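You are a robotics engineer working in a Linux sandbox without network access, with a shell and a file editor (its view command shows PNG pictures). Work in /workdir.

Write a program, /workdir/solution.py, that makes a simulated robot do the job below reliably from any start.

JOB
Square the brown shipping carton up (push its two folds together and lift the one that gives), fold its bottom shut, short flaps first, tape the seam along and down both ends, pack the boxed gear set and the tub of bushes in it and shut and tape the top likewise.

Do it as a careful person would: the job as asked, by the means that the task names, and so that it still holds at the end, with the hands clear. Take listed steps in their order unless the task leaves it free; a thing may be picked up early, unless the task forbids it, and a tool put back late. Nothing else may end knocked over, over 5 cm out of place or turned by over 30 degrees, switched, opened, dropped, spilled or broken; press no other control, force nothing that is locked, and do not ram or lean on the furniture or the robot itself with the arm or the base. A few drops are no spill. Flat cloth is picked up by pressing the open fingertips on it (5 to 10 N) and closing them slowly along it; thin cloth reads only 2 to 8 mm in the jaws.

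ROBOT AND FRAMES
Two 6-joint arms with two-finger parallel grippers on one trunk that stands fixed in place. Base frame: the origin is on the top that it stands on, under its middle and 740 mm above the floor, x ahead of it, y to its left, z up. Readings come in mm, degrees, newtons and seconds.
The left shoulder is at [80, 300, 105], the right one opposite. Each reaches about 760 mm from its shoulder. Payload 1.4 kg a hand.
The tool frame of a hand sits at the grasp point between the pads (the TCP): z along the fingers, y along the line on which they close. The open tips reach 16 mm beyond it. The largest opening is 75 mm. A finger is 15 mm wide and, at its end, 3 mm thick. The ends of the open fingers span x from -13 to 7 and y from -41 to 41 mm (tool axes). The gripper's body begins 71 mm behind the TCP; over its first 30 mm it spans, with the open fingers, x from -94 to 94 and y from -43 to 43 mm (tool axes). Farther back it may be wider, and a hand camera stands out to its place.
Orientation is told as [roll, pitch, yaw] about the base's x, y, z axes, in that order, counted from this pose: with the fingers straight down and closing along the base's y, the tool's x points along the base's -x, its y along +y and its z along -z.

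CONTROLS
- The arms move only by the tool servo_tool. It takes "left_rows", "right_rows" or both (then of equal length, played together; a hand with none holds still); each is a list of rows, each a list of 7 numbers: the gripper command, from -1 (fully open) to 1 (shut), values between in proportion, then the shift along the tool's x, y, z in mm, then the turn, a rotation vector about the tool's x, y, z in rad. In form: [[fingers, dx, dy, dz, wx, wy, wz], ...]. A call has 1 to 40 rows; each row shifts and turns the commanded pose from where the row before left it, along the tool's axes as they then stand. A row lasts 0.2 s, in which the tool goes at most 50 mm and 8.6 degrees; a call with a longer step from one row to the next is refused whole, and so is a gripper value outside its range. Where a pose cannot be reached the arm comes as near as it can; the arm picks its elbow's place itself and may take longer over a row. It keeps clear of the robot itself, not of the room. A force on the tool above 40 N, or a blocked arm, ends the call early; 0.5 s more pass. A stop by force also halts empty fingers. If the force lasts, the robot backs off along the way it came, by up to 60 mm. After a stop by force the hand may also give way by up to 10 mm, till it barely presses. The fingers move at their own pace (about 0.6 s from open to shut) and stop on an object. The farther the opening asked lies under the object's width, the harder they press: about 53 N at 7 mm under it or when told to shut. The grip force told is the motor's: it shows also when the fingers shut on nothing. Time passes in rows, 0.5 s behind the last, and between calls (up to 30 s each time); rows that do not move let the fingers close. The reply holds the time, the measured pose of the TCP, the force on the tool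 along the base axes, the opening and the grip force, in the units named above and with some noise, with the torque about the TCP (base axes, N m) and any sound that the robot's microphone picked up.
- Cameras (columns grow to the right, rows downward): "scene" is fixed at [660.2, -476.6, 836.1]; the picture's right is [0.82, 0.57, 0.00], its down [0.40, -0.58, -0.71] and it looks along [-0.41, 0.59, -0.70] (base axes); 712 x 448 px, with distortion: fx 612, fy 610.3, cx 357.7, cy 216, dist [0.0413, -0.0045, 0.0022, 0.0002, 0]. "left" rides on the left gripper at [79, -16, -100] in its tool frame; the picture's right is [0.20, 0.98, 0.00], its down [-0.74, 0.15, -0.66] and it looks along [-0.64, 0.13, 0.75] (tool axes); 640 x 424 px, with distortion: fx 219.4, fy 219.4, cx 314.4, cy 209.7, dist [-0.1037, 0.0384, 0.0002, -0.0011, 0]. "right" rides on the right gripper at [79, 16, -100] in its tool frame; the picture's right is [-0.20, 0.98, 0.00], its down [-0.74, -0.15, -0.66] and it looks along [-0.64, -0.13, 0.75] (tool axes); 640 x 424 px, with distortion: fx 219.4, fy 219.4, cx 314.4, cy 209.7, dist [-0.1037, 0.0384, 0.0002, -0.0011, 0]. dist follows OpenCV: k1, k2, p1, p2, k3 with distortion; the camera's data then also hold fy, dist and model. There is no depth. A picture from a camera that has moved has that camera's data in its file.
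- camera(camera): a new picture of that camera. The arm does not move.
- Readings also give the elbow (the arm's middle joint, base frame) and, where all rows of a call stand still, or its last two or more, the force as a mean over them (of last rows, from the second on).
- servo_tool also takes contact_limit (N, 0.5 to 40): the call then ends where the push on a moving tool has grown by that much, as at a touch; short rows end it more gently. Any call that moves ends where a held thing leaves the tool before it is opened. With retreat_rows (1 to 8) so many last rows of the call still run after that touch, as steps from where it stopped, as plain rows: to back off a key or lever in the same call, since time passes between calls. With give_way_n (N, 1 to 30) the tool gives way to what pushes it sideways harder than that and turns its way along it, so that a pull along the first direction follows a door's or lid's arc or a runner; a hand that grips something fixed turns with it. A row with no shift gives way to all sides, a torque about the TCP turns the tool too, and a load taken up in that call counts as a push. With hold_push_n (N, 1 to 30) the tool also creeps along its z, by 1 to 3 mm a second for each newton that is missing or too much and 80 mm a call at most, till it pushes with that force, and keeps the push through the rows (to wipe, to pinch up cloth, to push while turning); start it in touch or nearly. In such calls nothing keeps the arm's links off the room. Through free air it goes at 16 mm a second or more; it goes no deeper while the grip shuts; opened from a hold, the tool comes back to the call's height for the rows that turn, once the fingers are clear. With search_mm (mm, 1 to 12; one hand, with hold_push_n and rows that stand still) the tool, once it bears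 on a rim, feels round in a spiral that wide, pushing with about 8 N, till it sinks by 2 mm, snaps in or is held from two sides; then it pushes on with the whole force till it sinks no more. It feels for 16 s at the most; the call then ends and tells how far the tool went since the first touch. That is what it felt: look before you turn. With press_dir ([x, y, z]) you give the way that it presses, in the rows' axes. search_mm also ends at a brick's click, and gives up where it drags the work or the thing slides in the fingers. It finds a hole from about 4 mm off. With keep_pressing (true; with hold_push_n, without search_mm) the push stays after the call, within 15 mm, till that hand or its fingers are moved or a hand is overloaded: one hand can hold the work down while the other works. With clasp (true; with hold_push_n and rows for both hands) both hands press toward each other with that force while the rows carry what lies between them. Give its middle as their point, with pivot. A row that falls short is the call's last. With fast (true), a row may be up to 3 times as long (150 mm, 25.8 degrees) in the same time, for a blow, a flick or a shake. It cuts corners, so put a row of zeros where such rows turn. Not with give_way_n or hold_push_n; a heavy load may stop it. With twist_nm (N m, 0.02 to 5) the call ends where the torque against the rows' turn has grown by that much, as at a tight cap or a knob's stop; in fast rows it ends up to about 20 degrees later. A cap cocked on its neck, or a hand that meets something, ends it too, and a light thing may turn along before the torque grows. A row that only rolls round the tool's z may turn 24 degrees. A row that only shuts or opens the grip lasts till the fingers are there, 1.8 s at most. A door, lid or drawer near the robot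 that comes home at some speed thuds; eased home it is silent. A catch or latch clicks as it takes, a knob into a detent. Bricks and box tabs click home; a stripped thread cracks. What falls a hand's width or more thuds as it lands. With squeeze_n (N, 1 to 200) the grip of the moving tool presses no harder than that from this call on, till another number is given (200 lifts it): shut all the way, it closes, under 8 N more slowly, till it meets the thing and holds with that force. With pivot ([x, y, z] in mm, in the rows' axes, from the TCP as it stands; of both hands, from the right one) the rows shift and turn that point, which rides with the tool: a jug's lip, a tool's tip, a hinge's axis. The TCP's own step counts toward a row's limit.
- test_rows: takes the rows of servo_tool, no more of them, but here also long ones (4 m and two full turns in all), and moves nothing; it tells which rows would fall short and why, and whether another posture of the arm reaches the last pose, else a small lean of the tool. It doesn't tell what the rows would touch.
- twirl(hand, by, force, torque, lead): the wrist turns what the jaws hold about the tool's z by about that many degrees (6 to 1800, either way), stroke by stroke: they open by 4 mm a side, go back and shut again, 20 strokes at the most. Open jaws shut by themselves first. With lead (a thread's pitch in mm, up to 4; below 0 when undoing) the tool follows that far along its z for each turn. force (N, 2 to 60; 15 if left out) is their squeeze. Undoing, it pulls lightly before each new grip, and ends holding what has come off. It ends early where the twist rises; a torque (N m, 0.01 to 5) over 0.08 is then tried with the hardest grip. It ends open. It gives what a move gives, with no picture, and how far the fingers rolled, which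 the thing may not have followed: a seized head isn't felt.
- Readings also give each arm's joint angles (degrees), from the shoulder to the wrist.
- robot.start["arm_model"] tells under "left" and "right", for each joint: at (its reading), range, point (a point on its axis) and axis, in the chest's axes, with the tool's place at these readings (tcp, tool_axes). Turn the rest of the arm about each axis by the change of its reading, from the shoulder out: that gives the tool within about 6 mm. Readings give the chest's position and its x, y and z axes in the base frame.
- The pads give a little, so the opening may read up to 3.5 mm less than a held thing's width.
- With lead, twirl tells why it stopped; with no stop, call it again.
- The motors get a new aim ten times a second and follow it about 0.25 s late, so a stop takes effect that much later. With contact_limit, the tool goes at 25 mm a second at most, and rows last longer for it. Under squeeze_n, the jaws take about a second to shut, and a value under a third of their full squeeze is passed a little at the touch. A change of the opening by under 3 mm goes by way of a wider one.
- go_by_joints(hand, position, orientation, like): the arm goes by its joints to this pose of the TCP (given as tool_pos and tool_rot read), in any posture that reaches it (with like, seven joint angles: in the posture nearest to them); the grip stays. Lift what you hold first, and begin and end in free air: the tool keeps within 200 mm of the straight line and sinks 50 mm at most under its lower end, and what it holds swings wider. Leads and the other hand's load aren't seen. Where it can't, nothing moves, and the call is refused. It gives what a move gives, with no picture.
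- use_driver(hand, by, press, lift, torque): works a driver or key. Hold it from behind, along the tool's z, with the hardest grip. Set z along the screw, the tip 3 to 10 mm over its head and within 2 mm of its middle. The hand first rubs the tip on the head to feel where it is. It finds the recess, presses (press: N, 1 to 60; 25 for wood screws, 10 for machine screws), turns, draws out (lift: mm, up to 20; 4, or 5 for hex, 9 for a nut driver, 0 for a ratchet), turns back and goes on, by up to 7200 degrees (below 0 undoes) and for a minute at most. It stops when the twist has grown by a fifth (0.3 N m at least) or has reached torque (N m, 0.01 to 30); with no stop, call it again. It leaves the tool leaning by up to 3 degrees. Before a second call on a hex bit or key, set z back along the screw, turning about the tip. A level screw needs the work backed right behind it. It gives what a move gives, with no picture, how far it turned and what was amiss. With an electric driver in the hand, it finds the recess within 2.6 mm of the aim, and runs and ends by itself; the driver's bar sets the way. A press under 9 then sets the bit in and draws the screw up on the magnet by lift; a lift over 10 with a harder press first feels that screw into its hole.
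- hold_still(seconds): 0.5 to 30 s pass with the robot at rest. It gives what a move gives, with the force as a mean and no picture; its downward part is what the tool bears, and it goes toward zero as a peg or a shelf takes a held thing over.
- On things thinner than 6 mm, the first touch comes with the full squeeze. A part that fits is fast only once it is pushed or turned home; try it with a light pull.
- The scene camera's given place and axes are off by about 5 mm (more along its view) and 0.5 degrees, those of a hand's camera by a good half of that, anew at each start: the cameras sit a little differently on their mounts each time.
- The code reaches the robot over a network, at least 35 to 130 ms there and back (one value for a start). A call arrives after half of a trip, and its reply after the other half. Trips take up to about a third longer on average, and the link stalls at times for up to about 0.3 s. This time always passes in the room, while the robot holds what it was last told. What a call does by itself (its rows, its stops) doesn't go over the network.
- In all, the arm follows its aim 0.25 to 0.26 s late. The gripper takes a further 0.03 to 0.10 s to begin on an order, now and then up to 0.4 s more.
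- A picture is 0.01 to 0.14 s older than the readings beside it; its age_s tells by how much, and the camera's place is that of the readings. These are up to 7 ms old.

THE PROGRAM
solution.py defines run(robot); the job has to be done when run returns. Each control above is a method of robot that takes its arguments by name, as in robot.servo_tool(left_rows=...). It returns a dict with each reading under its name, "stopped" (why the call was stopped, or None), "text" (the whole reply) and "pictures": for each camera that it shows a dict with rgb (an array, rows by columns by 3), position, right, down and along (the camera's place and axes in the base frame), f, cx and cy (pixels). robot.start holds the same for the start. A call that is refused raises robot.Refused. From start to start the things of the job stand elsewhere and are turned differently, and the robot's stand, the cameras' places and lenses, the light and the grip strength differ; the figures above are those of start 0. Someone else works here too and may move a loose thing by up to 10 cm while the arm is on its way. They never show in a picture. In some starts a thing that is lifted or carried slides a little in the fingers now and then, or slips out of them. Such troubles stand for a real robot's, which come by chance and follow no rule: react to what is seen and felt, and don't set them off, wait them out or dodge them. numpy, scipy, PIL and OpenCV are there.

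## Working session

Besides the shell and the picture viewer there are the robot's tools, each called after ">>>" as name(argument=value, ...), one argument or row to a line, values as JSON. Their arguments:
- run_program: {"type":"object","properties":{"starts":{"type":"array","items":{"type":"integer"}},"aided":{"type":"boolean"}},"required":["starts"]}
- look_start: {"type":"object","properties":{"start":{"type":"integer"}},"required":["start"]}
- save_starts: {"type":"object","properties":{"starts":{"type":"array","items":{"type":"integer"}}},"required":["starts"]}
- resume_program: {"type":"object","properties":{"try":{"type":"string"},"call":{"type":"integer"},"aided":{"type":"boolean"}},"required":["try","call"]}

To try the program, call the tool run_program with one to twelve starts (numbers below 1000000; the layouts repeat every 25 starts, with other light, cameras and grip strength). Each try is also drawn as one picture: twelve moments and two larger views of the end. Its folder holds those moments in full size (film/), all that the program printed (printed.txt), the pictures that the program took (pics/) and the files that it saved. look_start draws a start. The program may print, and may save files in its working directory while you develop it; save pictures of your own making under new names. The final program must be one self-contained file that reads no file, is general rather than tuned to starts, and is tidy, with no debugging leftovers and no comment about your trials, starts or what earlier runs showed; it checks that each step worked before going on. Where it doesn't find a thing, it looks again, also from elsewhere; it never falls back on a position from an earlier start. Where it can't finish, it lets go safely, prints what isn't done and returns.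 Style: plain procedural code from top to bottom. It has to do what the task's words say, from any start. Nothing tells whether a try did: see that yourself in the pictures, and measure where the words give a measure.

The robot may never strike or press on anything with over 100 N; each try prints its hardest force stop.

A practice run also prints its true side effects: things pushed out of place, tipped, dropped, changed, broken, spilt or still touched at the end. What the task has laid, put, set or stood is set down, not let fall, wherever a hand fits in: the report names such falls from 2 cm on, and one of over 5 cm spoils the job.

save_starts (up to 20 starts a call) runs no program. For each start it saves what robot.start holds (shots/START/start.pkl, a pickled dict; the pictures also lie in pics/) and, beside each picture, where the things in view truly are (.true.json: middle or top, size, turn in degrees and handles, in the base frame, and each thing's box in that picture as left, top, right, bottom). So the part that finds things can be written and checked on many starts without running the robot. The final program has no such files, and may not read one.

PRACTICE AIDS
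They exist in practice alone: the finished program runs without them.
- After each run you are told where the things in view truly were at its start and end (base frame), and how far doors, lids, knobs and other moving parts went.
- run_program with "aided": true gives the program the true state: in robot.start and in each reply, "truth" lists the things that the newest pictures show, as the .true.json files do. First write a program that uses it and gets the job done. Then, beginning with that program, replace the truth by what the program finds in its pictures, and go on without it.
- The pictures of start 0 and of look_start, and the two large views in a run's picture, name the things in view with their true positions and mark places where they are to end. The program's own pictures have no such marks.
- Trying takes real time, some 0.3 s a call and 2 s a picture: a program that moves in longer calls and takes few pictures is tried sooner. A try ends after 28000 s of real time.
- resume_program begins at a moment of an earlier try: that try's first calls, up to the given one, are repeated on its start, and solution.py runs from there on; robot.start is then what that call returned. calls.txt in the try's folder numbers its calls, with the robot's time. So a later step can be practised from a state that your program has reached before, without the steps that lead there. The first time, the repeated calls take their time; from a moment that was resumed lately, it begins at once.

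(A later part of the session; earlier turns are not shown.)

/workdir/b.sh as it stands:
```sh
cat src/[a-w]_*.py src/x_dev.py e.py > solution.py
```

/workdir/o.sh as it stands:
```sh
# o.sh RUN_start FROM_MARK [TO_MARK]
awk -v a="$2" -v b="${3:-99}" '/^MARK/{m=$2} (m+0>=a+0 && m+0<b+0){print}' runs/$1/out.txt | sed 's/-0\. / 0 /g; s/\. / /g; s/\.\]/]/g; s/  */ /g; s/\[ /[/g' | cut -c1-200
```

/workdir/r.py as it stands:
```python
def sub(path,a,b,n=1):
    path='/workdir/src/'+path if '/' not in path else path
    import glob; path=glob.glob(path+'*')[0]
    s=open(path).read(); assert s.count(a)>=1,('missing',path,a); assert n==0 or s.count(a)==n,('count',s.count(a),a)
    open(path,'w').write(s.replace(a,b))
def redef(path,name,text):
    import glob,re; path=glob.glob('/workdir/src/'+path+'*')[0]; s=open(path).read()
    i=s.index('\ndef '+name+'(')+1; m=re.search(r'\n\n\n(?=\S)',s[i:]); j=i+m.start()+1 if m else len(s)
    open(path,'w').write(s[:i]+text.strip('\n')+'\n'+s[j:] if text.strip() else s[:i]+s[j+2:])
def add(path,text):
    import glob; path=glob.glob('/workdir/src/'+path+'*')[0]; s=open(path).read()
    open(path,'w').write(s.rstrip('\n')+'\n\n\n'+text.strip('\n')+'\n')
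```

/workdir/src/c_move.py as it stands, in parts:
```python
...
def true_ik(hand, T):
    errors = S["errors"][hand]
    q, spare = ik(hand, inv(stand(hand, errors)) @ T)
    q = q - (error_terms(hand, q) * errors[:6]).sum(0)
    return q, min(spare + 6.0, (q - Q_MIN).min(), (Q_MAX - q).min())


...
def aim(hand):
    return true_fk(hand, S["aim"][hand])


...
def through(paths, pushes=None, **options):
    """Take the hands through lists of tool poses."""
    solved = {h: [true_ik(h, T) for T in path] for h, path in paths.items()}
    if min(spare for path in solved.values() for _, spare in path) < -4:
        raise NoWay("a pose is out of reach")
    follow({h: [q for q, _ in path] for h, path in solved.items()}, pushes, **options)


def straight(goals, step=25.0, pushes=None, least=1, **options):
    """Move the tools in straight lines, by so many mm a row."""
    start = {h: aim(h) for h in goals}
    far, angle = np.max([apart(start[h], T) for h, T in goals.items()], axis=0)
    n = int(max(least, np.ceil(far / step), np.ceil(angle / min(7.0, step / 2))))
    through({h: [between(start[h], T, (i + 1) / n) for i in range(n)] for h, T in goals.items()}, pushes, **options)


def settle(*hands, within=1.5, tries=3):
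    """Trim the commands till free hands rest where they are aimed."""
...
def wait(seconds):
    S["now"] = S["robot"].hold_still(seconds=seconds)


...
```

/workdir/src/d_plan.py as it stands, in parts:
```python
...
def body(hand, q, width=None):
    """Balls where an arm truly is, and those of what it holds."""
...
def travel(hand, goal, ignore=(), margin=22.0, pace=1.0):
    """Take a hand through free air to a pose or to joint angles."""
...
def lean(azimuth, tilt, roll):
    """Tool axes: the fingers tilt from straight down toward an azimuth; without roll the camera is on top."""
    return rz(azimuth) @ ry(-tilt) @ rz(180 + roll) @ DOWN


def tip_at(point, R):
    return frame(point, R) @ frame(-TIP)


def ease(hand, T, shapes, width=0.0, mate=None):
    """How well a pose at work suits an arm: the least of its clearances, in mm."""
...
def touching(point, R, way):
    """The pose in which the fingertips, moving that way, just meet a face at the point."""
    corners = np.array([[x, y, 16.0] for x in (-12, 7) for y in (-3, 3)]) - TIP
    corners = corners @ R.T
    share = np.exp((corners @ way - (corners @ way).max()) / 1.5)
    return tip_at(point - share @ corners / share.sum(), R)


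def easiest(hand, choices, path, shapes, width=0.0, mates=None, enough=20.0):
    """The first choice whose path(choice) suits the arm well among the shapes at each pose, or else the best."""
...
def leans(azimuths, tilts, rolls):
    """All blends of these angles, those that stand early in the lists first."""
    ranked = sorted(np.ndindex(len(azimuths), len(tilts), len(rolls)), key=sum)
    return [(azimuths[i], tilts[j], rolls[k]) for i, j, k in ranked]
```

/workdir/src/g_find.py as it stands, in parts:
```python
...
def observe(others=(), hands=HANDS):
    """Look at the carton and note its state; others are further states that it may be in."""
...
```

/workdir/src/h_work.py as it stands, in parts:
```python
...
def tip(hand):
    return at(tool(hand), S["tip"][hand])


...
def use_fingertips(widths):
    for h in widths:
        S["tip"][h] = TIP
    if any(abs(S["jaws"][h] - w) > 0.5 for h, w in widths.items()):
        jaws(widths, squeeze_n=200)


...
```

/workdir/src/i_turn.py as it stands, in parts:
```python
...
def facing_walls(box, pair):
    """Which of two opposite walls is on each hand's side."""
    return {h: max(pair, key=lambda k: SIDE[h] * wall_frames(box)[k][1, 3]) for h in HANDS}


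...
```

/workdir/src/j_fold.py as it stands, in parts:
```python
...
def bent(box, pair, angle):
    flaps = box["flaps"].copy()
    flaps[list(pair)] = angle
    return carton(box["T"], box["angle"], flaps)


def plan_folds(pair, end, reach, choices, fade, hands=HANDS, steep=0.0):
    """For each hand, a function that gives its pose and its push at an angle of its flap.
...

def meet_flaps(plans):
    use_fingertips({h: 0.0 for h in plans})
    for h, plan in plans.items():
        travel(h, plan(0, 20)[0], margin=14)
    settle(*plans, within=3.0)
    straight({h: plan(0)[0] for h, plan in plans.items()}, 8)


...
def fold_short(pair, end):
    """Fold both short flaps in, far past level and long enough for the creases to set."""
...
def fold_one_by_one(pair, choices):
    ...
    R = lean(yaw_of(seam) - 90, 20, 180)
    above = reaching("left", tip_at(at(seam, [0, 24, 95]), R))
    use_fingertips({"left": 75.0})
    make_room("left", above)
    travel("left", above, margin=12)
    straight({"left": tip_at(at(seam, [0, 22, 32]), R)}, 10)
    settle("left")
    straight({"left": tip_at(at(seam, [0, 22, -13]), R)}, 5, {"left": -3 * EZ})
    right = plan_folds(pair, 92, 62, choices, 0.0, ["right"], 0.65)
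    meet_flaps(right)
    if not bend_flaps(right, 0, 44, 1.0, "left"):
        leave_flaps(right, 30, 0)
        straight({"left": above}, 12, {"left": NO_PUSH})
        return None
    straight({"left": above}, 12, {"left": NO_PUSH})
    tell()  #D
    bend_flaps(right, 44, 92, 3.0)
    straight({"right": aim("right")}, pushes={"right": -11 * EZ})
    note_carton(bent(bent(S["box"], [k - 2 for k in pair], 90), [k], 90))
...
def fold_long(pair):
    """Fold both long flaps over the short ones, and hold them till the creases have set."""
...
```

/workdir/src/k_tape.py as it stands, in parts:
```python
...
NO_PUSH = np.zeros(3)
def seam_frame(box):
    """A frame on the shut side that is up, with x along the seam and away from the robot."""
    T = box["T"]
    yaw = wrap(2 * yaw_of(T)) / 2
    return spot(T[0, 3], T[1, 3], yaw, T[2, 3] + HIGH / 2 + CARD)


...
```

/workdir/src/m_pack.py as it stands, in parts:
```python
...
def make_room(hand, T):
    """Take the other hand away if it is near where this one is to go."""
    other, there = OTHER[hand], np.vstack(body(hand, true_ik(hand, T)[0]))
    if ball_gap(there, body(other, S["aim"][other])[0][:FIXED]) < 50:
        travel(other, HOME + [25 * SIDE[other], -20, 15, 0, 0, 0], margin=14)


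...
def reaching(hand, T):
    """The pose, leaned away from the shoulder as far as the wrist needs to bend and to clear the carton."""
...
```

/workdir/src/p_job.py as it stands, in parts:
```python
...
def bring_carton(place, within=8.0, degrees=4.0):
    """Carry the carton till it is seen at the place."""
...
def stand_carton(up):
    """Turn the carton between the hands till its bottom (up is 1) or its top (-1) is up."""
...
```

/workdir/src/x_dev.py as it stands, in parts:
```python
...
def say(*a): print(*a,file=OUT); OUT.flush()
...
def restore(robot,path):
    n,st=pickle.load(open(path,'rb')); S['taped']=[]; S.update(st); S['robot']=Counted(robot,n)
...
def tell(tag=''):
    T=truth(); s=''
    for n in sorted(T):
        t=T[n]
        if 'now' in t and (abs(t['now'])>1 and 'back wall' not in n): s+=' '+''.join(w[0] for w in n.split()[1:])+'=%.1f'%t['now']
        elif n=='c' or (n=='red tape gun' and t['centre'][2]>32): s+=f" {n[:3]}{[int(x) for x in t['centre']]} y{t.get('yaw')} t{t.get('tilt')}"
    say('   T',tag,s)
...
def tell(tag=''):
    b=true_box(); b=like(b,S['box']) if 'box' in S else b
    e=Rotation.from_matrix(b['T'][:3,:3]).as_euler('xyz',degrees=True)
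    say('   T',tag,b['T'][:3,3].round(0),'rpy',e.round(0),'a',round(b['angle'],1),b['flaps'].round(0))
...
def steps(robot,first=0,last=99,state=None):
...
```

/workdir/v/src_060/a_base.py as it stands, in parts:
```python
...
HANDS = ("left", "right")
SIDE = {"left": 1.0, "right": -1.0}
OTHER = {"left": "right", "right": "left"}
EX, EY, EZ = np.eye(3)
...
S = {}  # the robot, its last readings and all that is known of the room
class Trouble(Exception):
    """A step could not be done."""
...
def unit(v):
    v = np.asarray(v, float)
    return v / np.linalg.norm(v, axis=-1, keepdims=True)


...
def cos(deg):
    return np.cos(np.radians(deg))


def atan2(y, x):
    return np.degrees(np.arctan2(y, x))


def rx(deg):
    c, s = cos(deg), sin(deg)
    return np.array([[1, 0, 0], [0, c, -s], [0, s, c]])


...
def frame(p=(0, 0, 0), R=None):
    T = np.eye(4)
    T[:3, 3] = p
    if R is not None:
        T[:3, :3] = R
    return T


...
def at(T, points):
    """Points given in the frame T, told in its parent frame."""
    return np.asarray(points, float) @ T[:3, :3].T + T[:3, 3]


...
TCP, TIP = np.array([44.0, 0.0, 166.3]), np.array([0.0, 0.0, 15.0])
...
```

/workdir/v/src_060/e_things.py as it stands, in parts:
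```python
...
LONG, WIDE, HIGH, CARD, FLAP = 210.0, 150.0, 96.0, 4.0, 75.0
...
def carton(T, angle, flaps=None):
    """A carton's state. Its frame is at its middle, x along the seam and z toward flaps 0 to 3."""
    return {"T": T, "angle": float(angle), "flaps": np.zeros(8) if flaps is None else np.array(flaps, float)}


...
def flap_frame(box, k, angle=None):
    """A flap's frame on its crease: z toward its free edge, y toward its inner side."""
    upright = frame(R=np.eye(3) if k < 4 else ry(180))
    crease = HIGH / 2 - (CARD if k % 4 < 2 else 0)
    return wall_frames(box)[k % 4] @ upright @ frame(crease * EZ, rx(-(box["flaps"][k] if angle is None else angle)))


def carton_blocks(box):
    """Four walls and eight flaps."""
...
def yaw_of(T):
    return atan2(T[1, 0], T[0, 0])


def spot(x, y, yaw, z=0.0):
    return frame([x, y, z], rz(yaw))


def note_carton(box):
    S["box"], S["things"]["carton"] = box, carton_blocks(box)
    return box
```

```bash
cd /workdir && cat > t17.py <<'E'
from lib import *
def rimpose(box,h,k,c,a,along):
    skew,tilt,roll=c
    F,inward=flap_frame(box,k,a),flap_frame(box,k,0)[:3,1]
    R=lean(atan2(inward[1],inward[0])+SIDE[h]*skew,np.interp(a,[25,70],[tilt,48]),-SIDE[h]*roll)
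    d=np.interp(a,[45,70],[24,0]); r=np.interp(a,[70,80],[75,60])
    return tip_at(at(F,[0,-CARD,r])+along*seam_frame(box)[:3,0]+d*R[:,2]+(3+0.25*d)*EZ,R)
for st in ((250,90,40),(225,112,45),(201,135,50)):
    box=carton(spot(*st,52)@frame(R=rx(180)),90,[90,90,90,90,90,90,0,0]); note_carton(box); seam=seam_frame(box)
    hold=body('left',true_ik('left',tip_at(at(seam,[0,22,-13]),lean(yaw_of(seam)-90,20,180)))[0],75)[0]
    for h in ('right','left'):
        k=facing_walls(box,(2,3))[h]+4; out=[]
        for c in itertools.product((-45,-30,-15,0,15,30,45,60),(66,72,78),(90,-90)):
          for along in (-60,0,60):
            e=np.min([ease(h,rimpose(box,h,k,c,a,along),carton_blocks(bent(box,[k],a)),0,hold if h=='right' and a<46 else np.array([[0,0,2000,1.]])) for a in (0,25,45,70,90)],axis=0)
            out.append((round(e.min()),c,along,e.round()))
        for t in (66,72,78): print(st,h,*sorted([o for o in out if o[1][1]==t],key=lambda o:-o[0])[:2])
E
python3 t17.py
```

```text
(250, 90, 40) right (10, (15, 66, 90), 0, array([ 38., 170., 127.,  74.,  23.,  10.])) (8, (30, 66, 90), 0, array([ 53., 143., 127.,  78.,  23.,   8.]))
(250, 90, 40) right (11, (15, 72, 90), 0, array([ 26., 170., 127.,  68.,  23.,  11.])) (9, (30, 72, 90), 0, array([ 43., 143., 127.,  71.,  23.,   9.]))
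(250, 90, 40) right (12, (15, 78, 90), 0, array([ 15., 170., 127.,  59.,  23.,  12.])) (10, (30, 78, 90), 0, array([ 36., 143., 127.,  63.,  23.,  10.]))
(250, 90, 40) left (23, (-15, 66, -90), -60, array([  29.,   87.,  112.,   73.,   23., 1668.])) (23, (15, 66, 90), 60, array([  33.,  165.,  123.,   81.,   23., 1648.]))
(250, 90, 40) left (21, (0, 72, 90), 0, array([  22.,  123.,  108.,   61.,   21., 1652.])) (21, (0, 72, 90), 60, array([  30.,  183.,  127.,   67.,   21., 1625.]))
(250, 90, 40) left (18, (0, 78, 90), 60, array([  18.,  183.,  127.,   59.,   19., 1625.])) (14, (0, 78, -90), -60, array([  14.,   59.,  125.,   60.,   19., 1645.]))
(225, 112, 45) right (10, (15, 66, 90), 0, array([ 38., 154., 127.,  73.,  23.,  10.])) (8, (30, 66, 90), 0, array([ 53., 127., 127.,  77.,  23.,   8.]))
(225, 112, 45) right (11, (15, 72, 90), 0, array([ 26., 154., 127.,  67.,  23.,  11.])) (9, (30, 72, 90), 0, array([ 43., 127., 127.,  71.,  23.,   9.]))
(225, 112, 45) right (12, (15, 78, 90), 0, array([ 15., 154., 127.,  58.,  23.,  12.])) (10, (30, 78, 90), 0, array([ 36., 127., 127.,  63.,  23.,  10.]))
(225, 112, 45) left (23, (-15, 66, -90), -60, array([  34.,   77.,  125.,   64.,   23., 1671.])) (22, (0, 66, 90), 60, array([  39.,  160.,  127.,   61.,   22., 1650.]))
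(225, 112, 45) left (23, (-15, 72, -90), -60, array([  23.,   77.,  117.,   60.,   23., 1671.])) (21, (0, 72, 90), 60, array([  28.,  148.,  127.,   53.,   21., 1650.]))
(225, 112, 45) left (17, (0, 78, -90), -60, array([  17.,   38.,  127.,   27.,   19., 1646.])) (16, (0, 78, 90), 60, array([  16.,  138.,  120.,   43.,   19., 1650.]))
(201, 135, 50) right (10, (15, 66, 90), 0, array([ 38., 141., 127.,  71.,  23.,  10.])) (8, (30, 66, 90), 0, array([ 52., 113., 127.,  77.,  23.,   8.]))
(201, 135, 50) right (11, (15, 72, 90), 0, array([ 26., 141., 127.,  66.,  23.,  11.])) (9, (30, 72, 90), 0, array([ 43., 113., 127.,  70.,  23.,   9.]))
(201, 135, 50) right (12, (15, 78, 90), 0, array([ 15., 141., 127.,  57.,  23.,  12.])) (10, (30, 78, 90), 0, array([ 36., 113., 127.,  62.,  23.,  10.]))
(201, 135, 50) left (11, (-15, 66, -90), -60, array([  11.,   70.,  127.,   16.,   23., 1659.])) (9, (-30, 66, 90), -60, array([  12.,  104.,   97.,   45.,    9., 1677.]))
(201, 135, 50) left (4, (-15, 72, -90), -60, array([   4.,   71.,  127.,    7.,   23., 1666.])) (3, (-30, 72, 90), -60, array([   3.,  104.,   89.,   41.,    7., 1677.]))
(201, 135, 50) left (0, (-15, 78, -90), -60, array([  -0.,   72.,  124.,    1.,   23., 1664.])) (-7, (-30, 78, 90), -60, array([  -7.,  104.,   79.,   31.,    6., 1677.]))
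```

```bash
cd /workdir && cat > ed.py <<'E'
from r import *
sub('j_','''def meet_flaps(plans):''','''def toppling(F, angle, off=0.0):
    """The right hand's pose and push as it bears on the rim of the flap F, which keeps the carton from sliding away."""
    R = lean(atan2(F[1, 1], F[0, 1]) - 15, np.interp(angle, [25, 70], [74, 48]), 90)
    past = np.interp(angle, [45, 70], [24, 0])
    point = at(F @ frame(R=rx(-angle)), [0, -CARD, np.interp(angle, [66, 80], [FLAP, 58])])
    force = np.interp(angle, [0, 6, 25, 50], [0, 9, 9, 6]) * (0.1 * cos(angle) * F[:3, 1] - EZ)
    return tip_at(point + past * R[:, 2] + (off + 3 + 0.25 * past) * EZ, R), force


def meet_flaps(plans):''')
sub('j_','''right = plan_folds(pair, 92, 62, choices, 0.0, ["right"], 0.65)''','''right = {"right": partial(toppling, flap_frame(S["box"], k, 0))}''')
sub('j_','0, 44, 1.0, "left")','0, 44, 1.5)')
E
python3 ed.py; cat > e.py <<'E'
def trial(robot):
    restore(robot,'/workdir/runs/063_start9/state_8.pkl')
    observe(); fold_short((4,5),128); observe()
    S['split']=5; S['cams']=['left']
    fold_long((6,7)); S['split']=0
    observe()
E
sh b.sh
```

```text
(no output)
```

>>> resume_program(
  try="063_start9",
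  call=416,
  aided=true,
)

```text
start 9: the program ran to its end; ended at 983 s after 81 calls; force stops 0; side effects: none; picture: runs/066_start9/film.png
truly, at the start (base frame, mm): brown shipping carton middle [215.0, 140.0, 2.0], turned 90.0 degrees; boxed gear set middle [346.0, -104.0, 18.0], turned 88.0 degrees; brown shipping carton inside top [257.0, 140.0, 79.0], turned 90.0 degrees; tub of bushes middle [132.0, -51.0, 19.0], turned 80.0 degrees; brown shipping carton back bottom flap middle [301.0, 290.0, 11.0], turned to 0.0 degrees (shut 90.0, open 0.0); blue plug middle [325.0, -444.0, 7.0], turned -90.0 degrees; brown shipping carton back wall middle [215.0, 290.0, 11.0], turned to 178.0 degrees (shut 90.0, open 0.0); brown shipping carton front bottom flap middle [301.0, 140.0, 2.0], turned to 0.0 degrees (shut 90.0, open 0.0); brown shipping carton left bottom flap middle [297.0, 110.0, 8.0], turned to 0.0 degrees (shut 90.0, open 0.0); blue plug middle [325.0, -496.0, 7.0], turned -90.0 degrees; brown shipping carton left wall middle [215.0, 110.0, 8.0], turned to 2.0 degrees (shut 90.0, open 0.0); brown shipping carton back top flap middle [129.0, 290.0, 11.0], turned to 0.0 degrees (shut 90.0, open 0.0); blue motor lead middle [201.0, -470.0, 3.0]; brown shipping carton front top flap middle [129.0, 140.0, 2.0], turned to 0.0 degrees (shut 90.0, open 0.0); brown shipping carton left top flap middle [133.0, 110.0, 8.0], turned to 0.0 degrees (shut 90.0, open 0.0); red tape gun middle [186.0, 541.0, 29.0], turned -170.0 degrees
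truly, at the end (base frame, mm): brown shipping carton middle [219.0, 108.0, 50.0], turned 46.0 degrees; boxed gear set middle [293.0, 72.0, 25.0], turned 47.0 degrees; brown shipping carton front top flap middle [220.0, 107.0, 136.0], turned to 1.5 degrees (shut 90.0, open 0.0); brown shipping carton right top flap middle [319.0, 103.0, 97.0], turned to 85.5 degrees (shut 90.0, open 0.0); brown shipping carton left top flap middle [225.0, 2.0, 95.0], turned to 88.7 degrees (shut 90.0, open 0.0); brown shipping carton back top flap middle [303.0, 18.0, 121.0], turned to 52.8 degrees (shut 90.0, open 0.0); brown shipping carton right wall middle [346.0, 129.0, 50.0], turned to 92.2 degrees (shut 90.0, open 0.0); brown shipping carton left wall middle [198.0, -25.0, 50.0], turned to 92.2 degrees (shut 90.0, open 0.0); brown shipping carton right bottom flap middle [319.0, 103.0, 5.0], turned to 89.7 degrees (shut 90.0, open 0.0); brown shipping carton back wall middle [325.0, -3.0, 50.0], turned to 87.8 degrees (shut 90.0, open 0.0); brown shipping carton front bottom flap middle [246.0, 81.0, 2.0], turned to 90.0 degrees (shut 90.0, open 0.0); red tape gun middle [182.0, 542.0, 29.0], turned -169.0 degrees
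truly, parts that move: brown shipping carton back bottom flap turns from 90 (shut) to 0 (open) degrees: 0 at the start, 0 to 90.1 on the way, 90 at the end; brown shipping carton back wall turns from 90 (shut) to 0 (open) degrees: 178 at the start, 87.8 to 178 on the way, 87.8 at the end; brown shipping carton front bottom flap turns from 90 (shut) to 0 (open) degrees: 0 at the start, 0 to 90.2 on the way, 90 at the end; brown shipping carton left bottom flap turns from 90 (shut) to 0 (open) degrees: 0 at the start, 0 to 89.9 on the way, 89.8 at the end; brown shipping carton left wall turns from 90 (shut) to 0 (open) degrees: 2 at the start, 2 to 92.2 on the way, 92.2 at the end; brown shipping carton back top flap turns from 90 (shut) to 0 (open) degrees: 0 at the start, -0.2 to 90.3 on the way, 52.8 at the end; brown shipping carton front top flap turns from 90 (shut) to 0 (open) degrees: 0 at the start, 0 to 13.7 on the way, 1.5 at the end; brown shipping carton left top flap turns from 90 (shut) to 0 (open) degrees: 0 at the start, 0 to 128.9 on the way, 88.7 at the end
```

```bash
cd /workdir; ls runs | tail -1; sh o.sh $(ls runs | tail -1) 0 | sed 's/90 90 90 90 //; s/rpy//'
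```

```text
066_start9
 V 0.77 [249 94 50] yaw 43 a 93 [-2 1 2 -0] | err [4 3 -1] 0.1 0.8 [0 0 0 0 -2 1 1 0]
easiest left 11 [45 45 180]
easiest right 25 [-15 60 180]
bend 128 [-8 -4]
 T [246 91 50]  [-180 0 43] a 92.2 [128 129 1 -0]
 T [246 91 50]  [-180 0 43] a 92.2 [129 131 1 -0]
 V 0.81 [250 94 50] yaw 43 a 93 [77 80 1 1] | err [5 2 -1] 0.3 0.4 [0 0 0 0 0 1 0 1]
 440 911.8 l aim [235 110 109] d [-3.5 3.9 -1.5] push [-0.3 0.1 -0.6] 74.9 
 T [246 92 50]  [-180 0 43] a 92.2 [82 82 1 -0]
 442 913.4 l aim [235 110 89] d [-3.1 3.9 -0.4] push [-0.2 -0.1 -1.4] 74.9 
 T [246 92 50]  [-180 0 43] a 92.2 [97 97 1 -0]
 446 919.5 r aim [284 61 175] d [2 -1.9 -4.1] push [-0.9 0.5 -7.6] 0.0 
 T [246 92 50]  [180 0 43] a 92.2 [98 98 1 4]
 448 921.2 r aim [277 68 174] d [3.4 -3.7 -3.8] push [-0.8 2.4 -6.8] 0.0 
 T [246 92 50]  [-180 0 43] a 92.2 [98 98 1 9]
 450 923.0 r aim [271 75 171] d [5.2 -5 -2.2] push [-1.3 3.5 -7.2] 0.0 
 T [246 92 50]  [-180 0 43] a 92.2 [98 98 1 15]
 452 924.7 r aim [265 82 166] d [5.3 -4.4 -1 ] push [-0.8 3.3 -6 ] 0.0 
 T [246 92 50]  [-180 0 43] a 92.2 [98 98 1 23]
 454 926.5 r aim [259 87 159] d [5.4 -3.9 0.1] push [-1.2 2.1 -6.3] 0.0 
 T [246 92 50]  [-180 0 43] a 92.2 [98 98 1 30]
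 456 928.1 r aim [255 91 153] d [4.7 -3.2 1.9] push [-0.8 1.7 -5.5] 0.0 
 T [246 92 50]  [-180 0 43] a 92.2 [98 98 1 36]
bend 44 [2]
 T [246 92 50]  [-180 0 43] a 92.2 [98 98 1 36]
 458 929.8 l aim [235 111 143] d [1.4 -1 1.2] push [-0.8 0.6 0.7] 74.9 
 T [246 92 50]  [-180 0 43] a 92.2 [88 82 1 36]
 460 931.5 l aim [234 111 197] d [1 -0.7 0.6] push [-0.9 0.6 0.4] 74.9 
 T [246 92 50]  [-180 0 43] a 92.2 [88 82 1 36]
 T [246 92 50]  [-180 0 43] a 92.2 [88 82 1 36]
 462 933.4 r aim [252 90 140] d [1.1 5.2 4.8] push [0.1 -1.2 -6.3] 0.0 
 T [246 92 50]  [-180 0 43] a 92.2 [88 84 1 45]
 464 935.1 r aim [257 82 123] d [-6 14.8 14.1] push [1.4 -4.1 -6.8] 0.0 
 T [246 90 50]  [-180 0 43] a 92.2 [89 85 1 52]
 466 936.8 r aim [259 79 106] d [-7.5 4.9 -6.3] push [1.8 -2.6 -3.9] 0.0 
 T [260 65 50]  [-180 0 45] a 92.2 [90 89 1 83]
 468 937.8 r aim [259 79 103] d [-6.8 4.3 -8.2] push [1.7 -2.6 -3.5] 0.0 
 T [261 64 50]  [-180 0 45] a 92.2 [90 89 1 87]
bend 92 [-8]
 T [261 64 50]  [-180 0 45] a 92.2 [90 89 1 87]
easiest left 27 [30 60 180]
 476 948.3 l aim [204 147 145] d [-2.1 -2.9 -3 ] push [-1.6 0.7 0.3] 0.0 
 476 948.3 r aim [259 79 103] d [-6.3 2.1 -14.8] push [0.6 -2.2 -7 ] 0.0 
 T [262 62 50]  [-180 0 45] a 92.2 [90 90 1 90]
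 478 950.1 l aim [218 135 148] d [-5.5 -0.6 -11.4] push [-1.8 0.9 0.4] 0.0 
 478 950.1 r aim [259 79 103] d [-6.7 2 -14.5] push [0.6 -2.1 -7.1] 0.0 
 T [262 62 50]  [-180 0 45] a 92.2 [90 90 1 90]
 480 951.8 l aim [231 124 145] d [-9.9 5.1 -12.4] push [0 -0.3 -0.9] 0.0 
 480 951.8 r aim [259 79 103] d [-6.7 2 -14.5] push [0.9 -2.4 -7.1] 0.0 
 T [262 62 50]  [-180 0 45] a 92.2 [90 90 8 90]
 482 953.5 l aim [238 117 134] d [-13.7 12.4 -11.9] push [3 -2.2 -4.6] 0.0 
 482 953.5 r aim [259 79 103] d [-6.1 1.7 -14.5] push [0.9 -2.4 -7.4] 0.0 
 T [262 62 50]  [-180 0 45] a 92.2 [90 90 13 90]
 484 955.3 l aim [242 111 121] d [-18.1 22.9 -14.3] push [3.2 -3.4 -4.3] 0.0 
 484 955.3 r aim [259 79 103] d [-2.8 0.4 -14.5] push [0.1 -1.6 -8.5] 0.0 
 T [265 60 50]  [-180 0 44] a 92.2 [90 90 8 90]
 486 957.0 l aim [244 108 106] d [-21.8 25.7 -13.2] push [3.5 -3.1 -5.7] 0.0 
 486 957.0 r aim [259 79 103] d [-2.5 -0.1 -14.5] push [0.3 -1.7 -8.8] 0.0 
 T [265 60 50]  [-180 0 44] a 92.2 [90 90 14 90]
bend 92 [-14]
 T [265 60 50]  [-180 0 44] a 92.2 [90 90 14 90]
 T [265 60 50]  [-180 0 44] a 92.2 [90 90 14 90]
 489 974.3 l aim [236 118 138] d [-10.5 8.5 -9.6] push [-0.1 -0.3 0.6] 0.0 
 489 974.3 r aim [253 90 141] d [3.3 -4.9 -17.3] push [0.3 0.3 1.3] 0.0 
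 T [272 52 50]  [-180 0 46] a 92.2 [89 86 2 57]
 491 976.0 l aim [214 142 164] d [-2.5 -0.2 -2.5] push [-0.7 0.6 -0.6] 0.0 
 491 976.0 r aim [258 89 182] d [2.6 2.1 0.5] push [-0.2 0.2 0.2] 0.0 
 T [272 52 50]  [-180 0 46] a 92.2 [89 86 2 53]
 V 0.81 [276 56 50] yaw 46 a 93 [95 86 3 51] | err [4 3 0] 0.5 0.9 [0 0 0 0 6 1 2 -2]
real 106
```

```bash
cd /workdir && cat > src/j_fold.py <<'E'


# ---------------------------------------------------------------- folding flaps

SETTING = 15  # seconds that a crease takes to set; it then springs back by two fifths


def bent(box, flaps, angle):
    angles = box["flaps"].copy()
    angles[list(flaps)] = angle
    return carton(box["T"], box["angle"], angles)


def flaps_on_top(pair):
    """For each hand, the upper flap of that one of these two walls which is on its side."""
    return {h: k + 4 * (S["box"]["T"][2, 2] < 0) for h, k in facing_walls(S["box"], pair).items()}


def plan_folds(flaps, end, choices, fade=0.0):
    """For each hand, a function that gives its pose and its push at an angle of its flap."""
    box, reach = S["box"], 54.0
    angles = np.linspace(0, end, 4)
    shapes = [carton_blocks(bent(box, flaps.values(), a)) for a in angles]

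    def pressing(hand, choice, angle, off=0.0):
        (skew, tilt, roll), k = choice, flaps[hand]
        F, inward = flap_frame(box, k, angle), flap_frame(box, k, 0)[:3, 1]
        azimuth = atan2(inward[1], inward[0]) + SIDE[hand] * skew * (1 - fade * angle / end)
        R = lean(azimuth, max(tilt - 0.22 * max(angle - 20, 0), 28), -SIDE[hand] * roll)
        torque = np.interp(angle - box["flaps"][k], [0, 25, 90], [0, 1.1, 1.4]) * (WIDE if k % 4 < 2 else LONG)
        return touching(at(F, [0, -CARD - off, reach]), R, F[:3, 1]), torque / reach * F[:3, 1]

    plans, busy = {}, [h for h in HANDS if h not in flaps]
    mates = [body(h, S["aim"][h])[0] for h in busy] * len(angles)
    for h in flaps:
        best = easiest(h, choices, lambda c: [pressing(h, c, a)[0] for a in angles], shapes, mates=mates, enough=24)
        plans[h] = partial(pressing, h, best)
        mates = [body(h, true_ik(h, plans[h](a)[0])[0], 0.0)[0] for a in angles]
    return plans


def meet_flaps(plans, angle=0.0):
    use_fingertips({h: 0.0 for h in plans})
    for h, plan in plans.items():
        travel(h, plan(angle, 20)[0], margin=14)
    settle(*plans, within=3.0)
    straight({h: plan(angle)[0] for h, plan in plans.items()}, 8)


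def bend_flaps(plans, start, end, step=5.0, down=0.0, brace=None):
    """Push the flaps from one angle to another, and at last so many newtons down; False if one of them does not give.

    A bracing hand stays where it is and pushes back.
    """
    angles = np.linspace(start, end, int(abs(end - start) / step) + 2)[1:]
    more = np.linspace(0, down * EZ, len(angles))
    paths = {h: [plan(a)[0] for a in angles] for h, plan in plans.items()}
    pushes = {h: [plan(a)[1] for a in angles] - more for h, plan in plans.items()}
    if brace:
        paths[brace] = [aim(brace)] * len(angles)
        pushes[brace] = S["push"][brace][2] * EZ - pushes[OTHER[brace]] * [0.5, 0.5, 0]
    through(paths, pushes)
    lags = [(at(aim(h), TIP) - tip(h)) @ unit(pushes[h][-1] - 0.01 * EZ) for h in plans]
    say('bend', end, np.round(lags)); tell()  #D
    return sum(lags) < 8 + 5 * len(lags)


def leave_flaps(plans, start, rest):
    angles = np.linspace(start, rest, int((start - rest) / 10) + 2)
    through({h: [plan(a)[0] for a in angles] + [plan(rest, off)[0] for off in (12, 25)] for h, plan in plans.items()},
            {h: [f * S["push"][h][:3] for f in np.r_[np.linspace(1, 0, len(angles)) ** 2, 0, 0]] for h in plans})


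def fold_short(end):
    """Fold both short flaps in, far past level and long enough for the creases to set."""
    flaps = flaps_on_top((0, 1))
    start = np.clip(S["box"]["flaps"][list(flaps.values())].min(), 0, 80)
    plans = plan_folds(flaps, end, leans((0, 15, -15, 30, 45, -30), (60, 52, 45), (180, 150, -150)), 0.65)
    meet_flaps(plans, start)
    bend_flaps(plans, start, end)
    wait(SETTING)
    leave_flaps(plans, end, 72)
    note_carton(bent(S["box"], flaps.values(), 0.6 * end))


def trap_short_flaps():
    """Hold both short flaps down with the left hand till the right hand has turned its long flap over them.

    Short flaps that stand a little open would jam the long ones. The right hand
    bears on the flap's rim, since a push on its face would slide the carton away.
    """
    seam, k = seam_frame(S["box"]), flaps_on_top((2, 3))["right"]
    F, spread = flap_frame(S["box"], k, 0), lean(yaw_of(seam) - 90, 20, 180)

    def toppling(angle, off=0.0):
        R = lean(atan2(F[1, 1], F[0, 1]) - 15, np.interp(angle, [30, 85], [74, 54]), 90)
        point = at(F @ frame(R=rx(-angle)), [0, -CARD, FLAP]) + 22 * R[:, 2] + (off + 8) * EZ
        inward, down = (np.interp(angle, [0, 6, 22, 50], forces) for forces in ([0, 1, 2.5, 0.5], [0, 10, 10, 7]))
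        return tip_at(point, R), inward * F[:3, 1] - down * EZ

    above, start = reaching("left", tip_at(at(seam, [0, 24, 95]), spread)), max(S["box"]["flaps"][k], 0)
    use_fingertips({"left": 75.0})
    make_room("left", above)
    travel("left", above, margin=12)
    straight({"left": tip_at(at(seam, [0, 22, 32]), spread)}, 10)
    settle("left")
    straight({"left": tip_at(at(seam, [0, 22, -12]), spread)}, 5, {"left": -3 * EZ})
    meet_flaps({"right": toppling}, start)
    gives = bend_flaps({"right": toppling}, start, 46, 2.0)
    straight({"left": above}, 12, {"left": NO_PUSH})
    if not gives:
        return leave_flaps({"right": toppling}, 40, 0)
    bend_flaps({"right": toppling}, 46, 86, 3.0)
    wait(SETTING)
    leave_flaps({"right": toppling}, 86, 50)
    note_carton(bent(bent(S["box"], flaps_on_top((0, 1)).values(), 87), [k], 50))


def fold_long():
    """Fold both long flaps over the short ones: together if they stand alike, or else the lower one first."""
    flaps = flaps_on_top((2, 3))
    starts = {h: np.clip(S["box"]["flaps"][k], 0, 60) for h, k in flaps.items()}
    first, second = sorted(HANDS, key=starts.get, reverse=True)
    choices = leans((0, 15, 30, 45, 60, -15), (60, 52, 68), (60, 90, 30, 180, 135))
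    held, brace, half = {}, None, starts[second] + 30
    if starts[first] > starts[second] + 25:
        held, brace = plan_folds({first: flaps[first]}, 92, choices), first
        meet_flaps(held, starts[first])
        bend_flaps(held, starts[first], 92, down=7.0)
        note_carton(bent(S["box"], [flaps[first]], 90))
    plans = plan_folds({h: k for h, k in flaps.items() if h != brace}, 92, choices)
    meet_flaps(plans, starts[second])
    if not bend_flaps(plans, starts[second], half + 10, brace=brace):
        leave_flaps(plans, half, starts[second])
        return leave_flaps(held, 92, 45) if held else None
    bend_flaps(plans, half + 10, 92, brace=brace)
    wait(SETTING)
    leave_flaps({**held, **plans}, 92, 45)
    note_carton(bent(bent(S["box"], flaps.values(), 52), flaps_on_top((0, 1)).values(), 90))
E
cat > ed.py <<'E'
from r import *
redef('p_','fold_top','')
redef('p_','fold_bottom','''
def fold_shut(overbend):
    """Fold the side that is up shut, short flaps first; overbend tells how far these can be pushed in."""
    jams = overbend < 140
    for _ in range(7):
        short, long = (S["box"]["flaps"][list(flaps_on_top(pair).values())] for pair in ((0, 1), (2, 3)))
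        if long.min() > 40:
            return
        if short.min() < 65 and long.max() < 20:
            fold_short(overbend)
        else:
            bring_carton(S["station"], 14, 6)
            if jams and long.max() < 33:
                trap_short_flaps()
            else:
                fold_long()
                jams = True
        observe()
    raise Trouble("the flaps do not stay folded")


def fold_bottom():
    stand_carton(1)
    fold_shut(150)


def fold_top():
    observe()
    bring_carton(S["station"], 14, 6)
    fold_shut(128)
''')
E
python3 ed.py; cat > e.py <<'E'
def trial(robot): steps(robot,8,state='063_start9')
E
sh b.sh
```

```text
(no output)
```

>>> resume_program(
  try="063_start9",
  call=416,
  aided=true,
)

```text
start 9: the program ran to its end; ended at 1014 s after 65 calls; force stops 0; side effects: none; picture: runs/067_start9/film.png
truly, at the start (base frame, mm): brown shipping carton middle [215.0, 140.0, 2.0], turned 90.0 degrees; boxed gear set middle [346.0, -104.0, 18.0], turned 88.0 degrees; brown shipping carton inside top [257.0, 140.0, 79.0], turned 90.0 degrees; tub of bushes middle [132.0, -51.0, 19.0], turned 80.0 degrees; brown shipping carton back bottom flap middle [301.0, 290.0, 11.0], turned to 0.0 degrees (shut 90.0, open 0.0); blue plug middle [325.0, -444.0, 7.0], turned -90.0 degrees; brown shipping carton back wall middle [215.0, 290.0, 11.0], turned to 178.0 degrees (shut 90.0, open 0.0); brown shipping carton front bottom flap middle [301.0, 140.0, 2.0], turned to 0.0 degrees (shut 90.0, open 0.0); brown shipping carton left bottom flap middle [297.0, 110.0, 8.0], turned to 0.0 degrees (shut 90.0, open 0.0); blue plug middle [325.0, -496.0, 7.0], turned -90.0 degrees; brown shipping carton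 left wall middle [215.0, 110.0, 8.0], turned to 2.0 degrees (shut 90.0, open 0.0); brown shipping carton back top flap middle [129.0, 290.0, 11.0], turned to 0.0 degrees (shut 90.0, open 0.0); blue motor lead middle [201.0, -470.0, 3.0]; brown shipping carton front top flap middle [129.0, 140.0, 2.0], turned to 0.0 degrees (shut 90.0, open 0.0); brown shipping carton left top flap middle [133.0, 110.0, 8.0], turned to 0.0 degrees (shut 90.0, open 0.0); red tape gun middle [186.0, 541.0, 29.0], turned -170.0 degrees
truly, at the end (base frame, mm): brown shipping carton middle [198.0, 148.0, 50.0], turned 42.0 degrees; boxed gear set middle [270.0, 107.0, 25.0], turned 42.0 degrees; red tape gun middle [183.0, 547.0, 29.0], turned -168.0 degrees; brown shipping carton back top flap middle [276.0, 53.0, 121.0], turned to 53.2 degrees (shut 90.0, open 0.0); brown shipping carton left top flap middle [197.0, 42.0, 95.0], turned to 88.7 degrees (shut 90.0, open 0.0); brown shipping carton front top flap middle [219.0, 125.0, 121.0], turned to 53.1 degrees (shut 90.0, open 0.0); brown shipping carton left wall middle [168.0, 17.0, 50.0], turned to 92.2 degrees (shut 90.0, open 0.0); brown shipping carton back wall middle [297.0, 30.0, 50.0], turned to 87.8 degrees (shut 90.0, open 0.0); brown shipping carton right top flap middle [297.0, 136.0, 95.0], turned to 88.7 degrees (shut 90.0, open 0.0); brown shipping carton front bottom flap middle [224.0, 120.0, 2.0], turned to 90.0 degrees (shut 90.0, open 0.0); brown shipping carton right wall middle [327.0, 160.0, 50.0], turned to 92.2 degrees (shut 90.0, open 0.0); brown shipping carton right bottom flap middle [297.0, 136.0, 5.0], turned to 89.7 degrees (shut 90.0, open 0.0)
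truly, parts that move: brown shipping carton back bottom flap turns from 90 (shut) to 0 (open) degrees: 0 at the start, 0 to 90.1 on the way, 90 at the end; brown shipping carton back wall turns from 90 (shut) to 0 (open) degrees: 178 at the start, 87.8 to 178 on the way, 87.8 at the end; brown shipping carton front bottom flap turns from 90 (shut) to 0 (open) degrees: 0 at the start, 0 to 90.2 on the way, 90 at the end; brown shipping carton left bottom flap turns from 90 (shut) to 0 (open) degrees: 0 at the start, 0 to 89.9 on the way, 89.7 at the end; brown shipping carton left wall turns from 90 (shut) to 0 (open) degrees: 2 at the start, 2 to 92.2 on the way, 92.2 at the end; brown shipping carton back top flap turns from 90 (shut) to 0 (open) degrees: 0 at the start, -0.2 to 90.3 on the way, 53.2 at the end; brown shipping carton front top flap turns from 90 (shut) to 0 (open) degrees: 0 at the start, 0 to 90.3 on the way, 53.1 at the end; brown shipping carton left top flap turns from 90 (shut) to 0 (open) degrees: 0 at the start, 0 to 128.8 on the way, 88.7 at the end
```

```bash
cd /workdir; ls runs | tail -1; sh o.sh $(ls runs | tail -1) 0 | sed 's/90 90 90 90 //; s/rpy//'
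```

```text
067_start9
 V 0.78 [249 94 50] yaw 43 a 93 [-3 1 2 -0] | err [4 3 -1] 0.1 0.7 [0 0 0 0 -3 1 1 0]
easiest left 10 [45 45 180]
easiest right 25 [-15 60 180]
bend 128 [-7 -3]
 T [246 91 50]  [180 0 43] a 92.2 [128 128 1 -0]
 V 0.81 [251 94 50] yaw 43 a 92 [78 80 1 1] | err [5 3 -0] 0.4 0.3 [0 0 0 0 0 1 0 1]
bend 46 [3]
 T [246 92 50]  [-180 0 43] a 92.2 [100 99 1 38]
bend 86 [-10]
 T [246 91 50]  [-180 0 43] a 92.2 [90 90 1 90]
 V 0.86 [252 93 50] yaw 42 a 93 [90 88 1 52] | err [4 4 0] 0.5 0.4 [0 0 0 0 2 3 0 -1]
easiest right 24 [15 60 60]
bend 92 [-7]
 T [247 89 50]  [-180 0 42] a 92.2 [90 90 1 90]
easiest left 26 [30 60 180]
bend 41.33329873591627 [1]
 T [247 89 50]  [-180 0 42] a 92.2 [90 90 34 90]
bend 92 [-6]
 T [247 89 50]  [-180 0 42] a 92.2 [90 90 90 90]
 V 0.77 [252 92 50] yaw 42 a 93 [92 89 53 55] | err [4 3 0] 0.4 0.8 [0 0 0 0 4 0 0 2]
MARK 9 call 471 t 1000.3
find gun [184.4 547.1] -170 [-0.7 -0.8 0.7] 0.83 0.83
EXC Trouble('the gun is not in the fingers') run:2196 > trial:2268 > steps:2263 > tape:2110 > pick:1896 > check_hold:1866
real 106
```

```bash
cd /workdir && wc -l src/*.py && cat e.py && cat b.sh && ls runs | tail -8
```

```text
   166 src/a_base.py
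    78 src/b_see.py
   207 src/c_move.py
   172 src/d_plan.py
    74 src/e_things.py
   283 src/f_look.py
   297 src/g_find.py
   156 src/h_work.py
    85 src/i_turn.py
   139 src/j_fold.py
   137 src/k_tape.py
   209 src/m_pack.py
   140 src/p_job.py
   124 src/x_dev.py
  2267 total
def trial(robot): steps(robot,8,state='063_start9')
cat src/[a-w]_*.py src/x_dev.py e.py > solution.py
062_start22
062_start6
062_start9
063_start9
064_start9
065_start9
066_start9
067_start9
```

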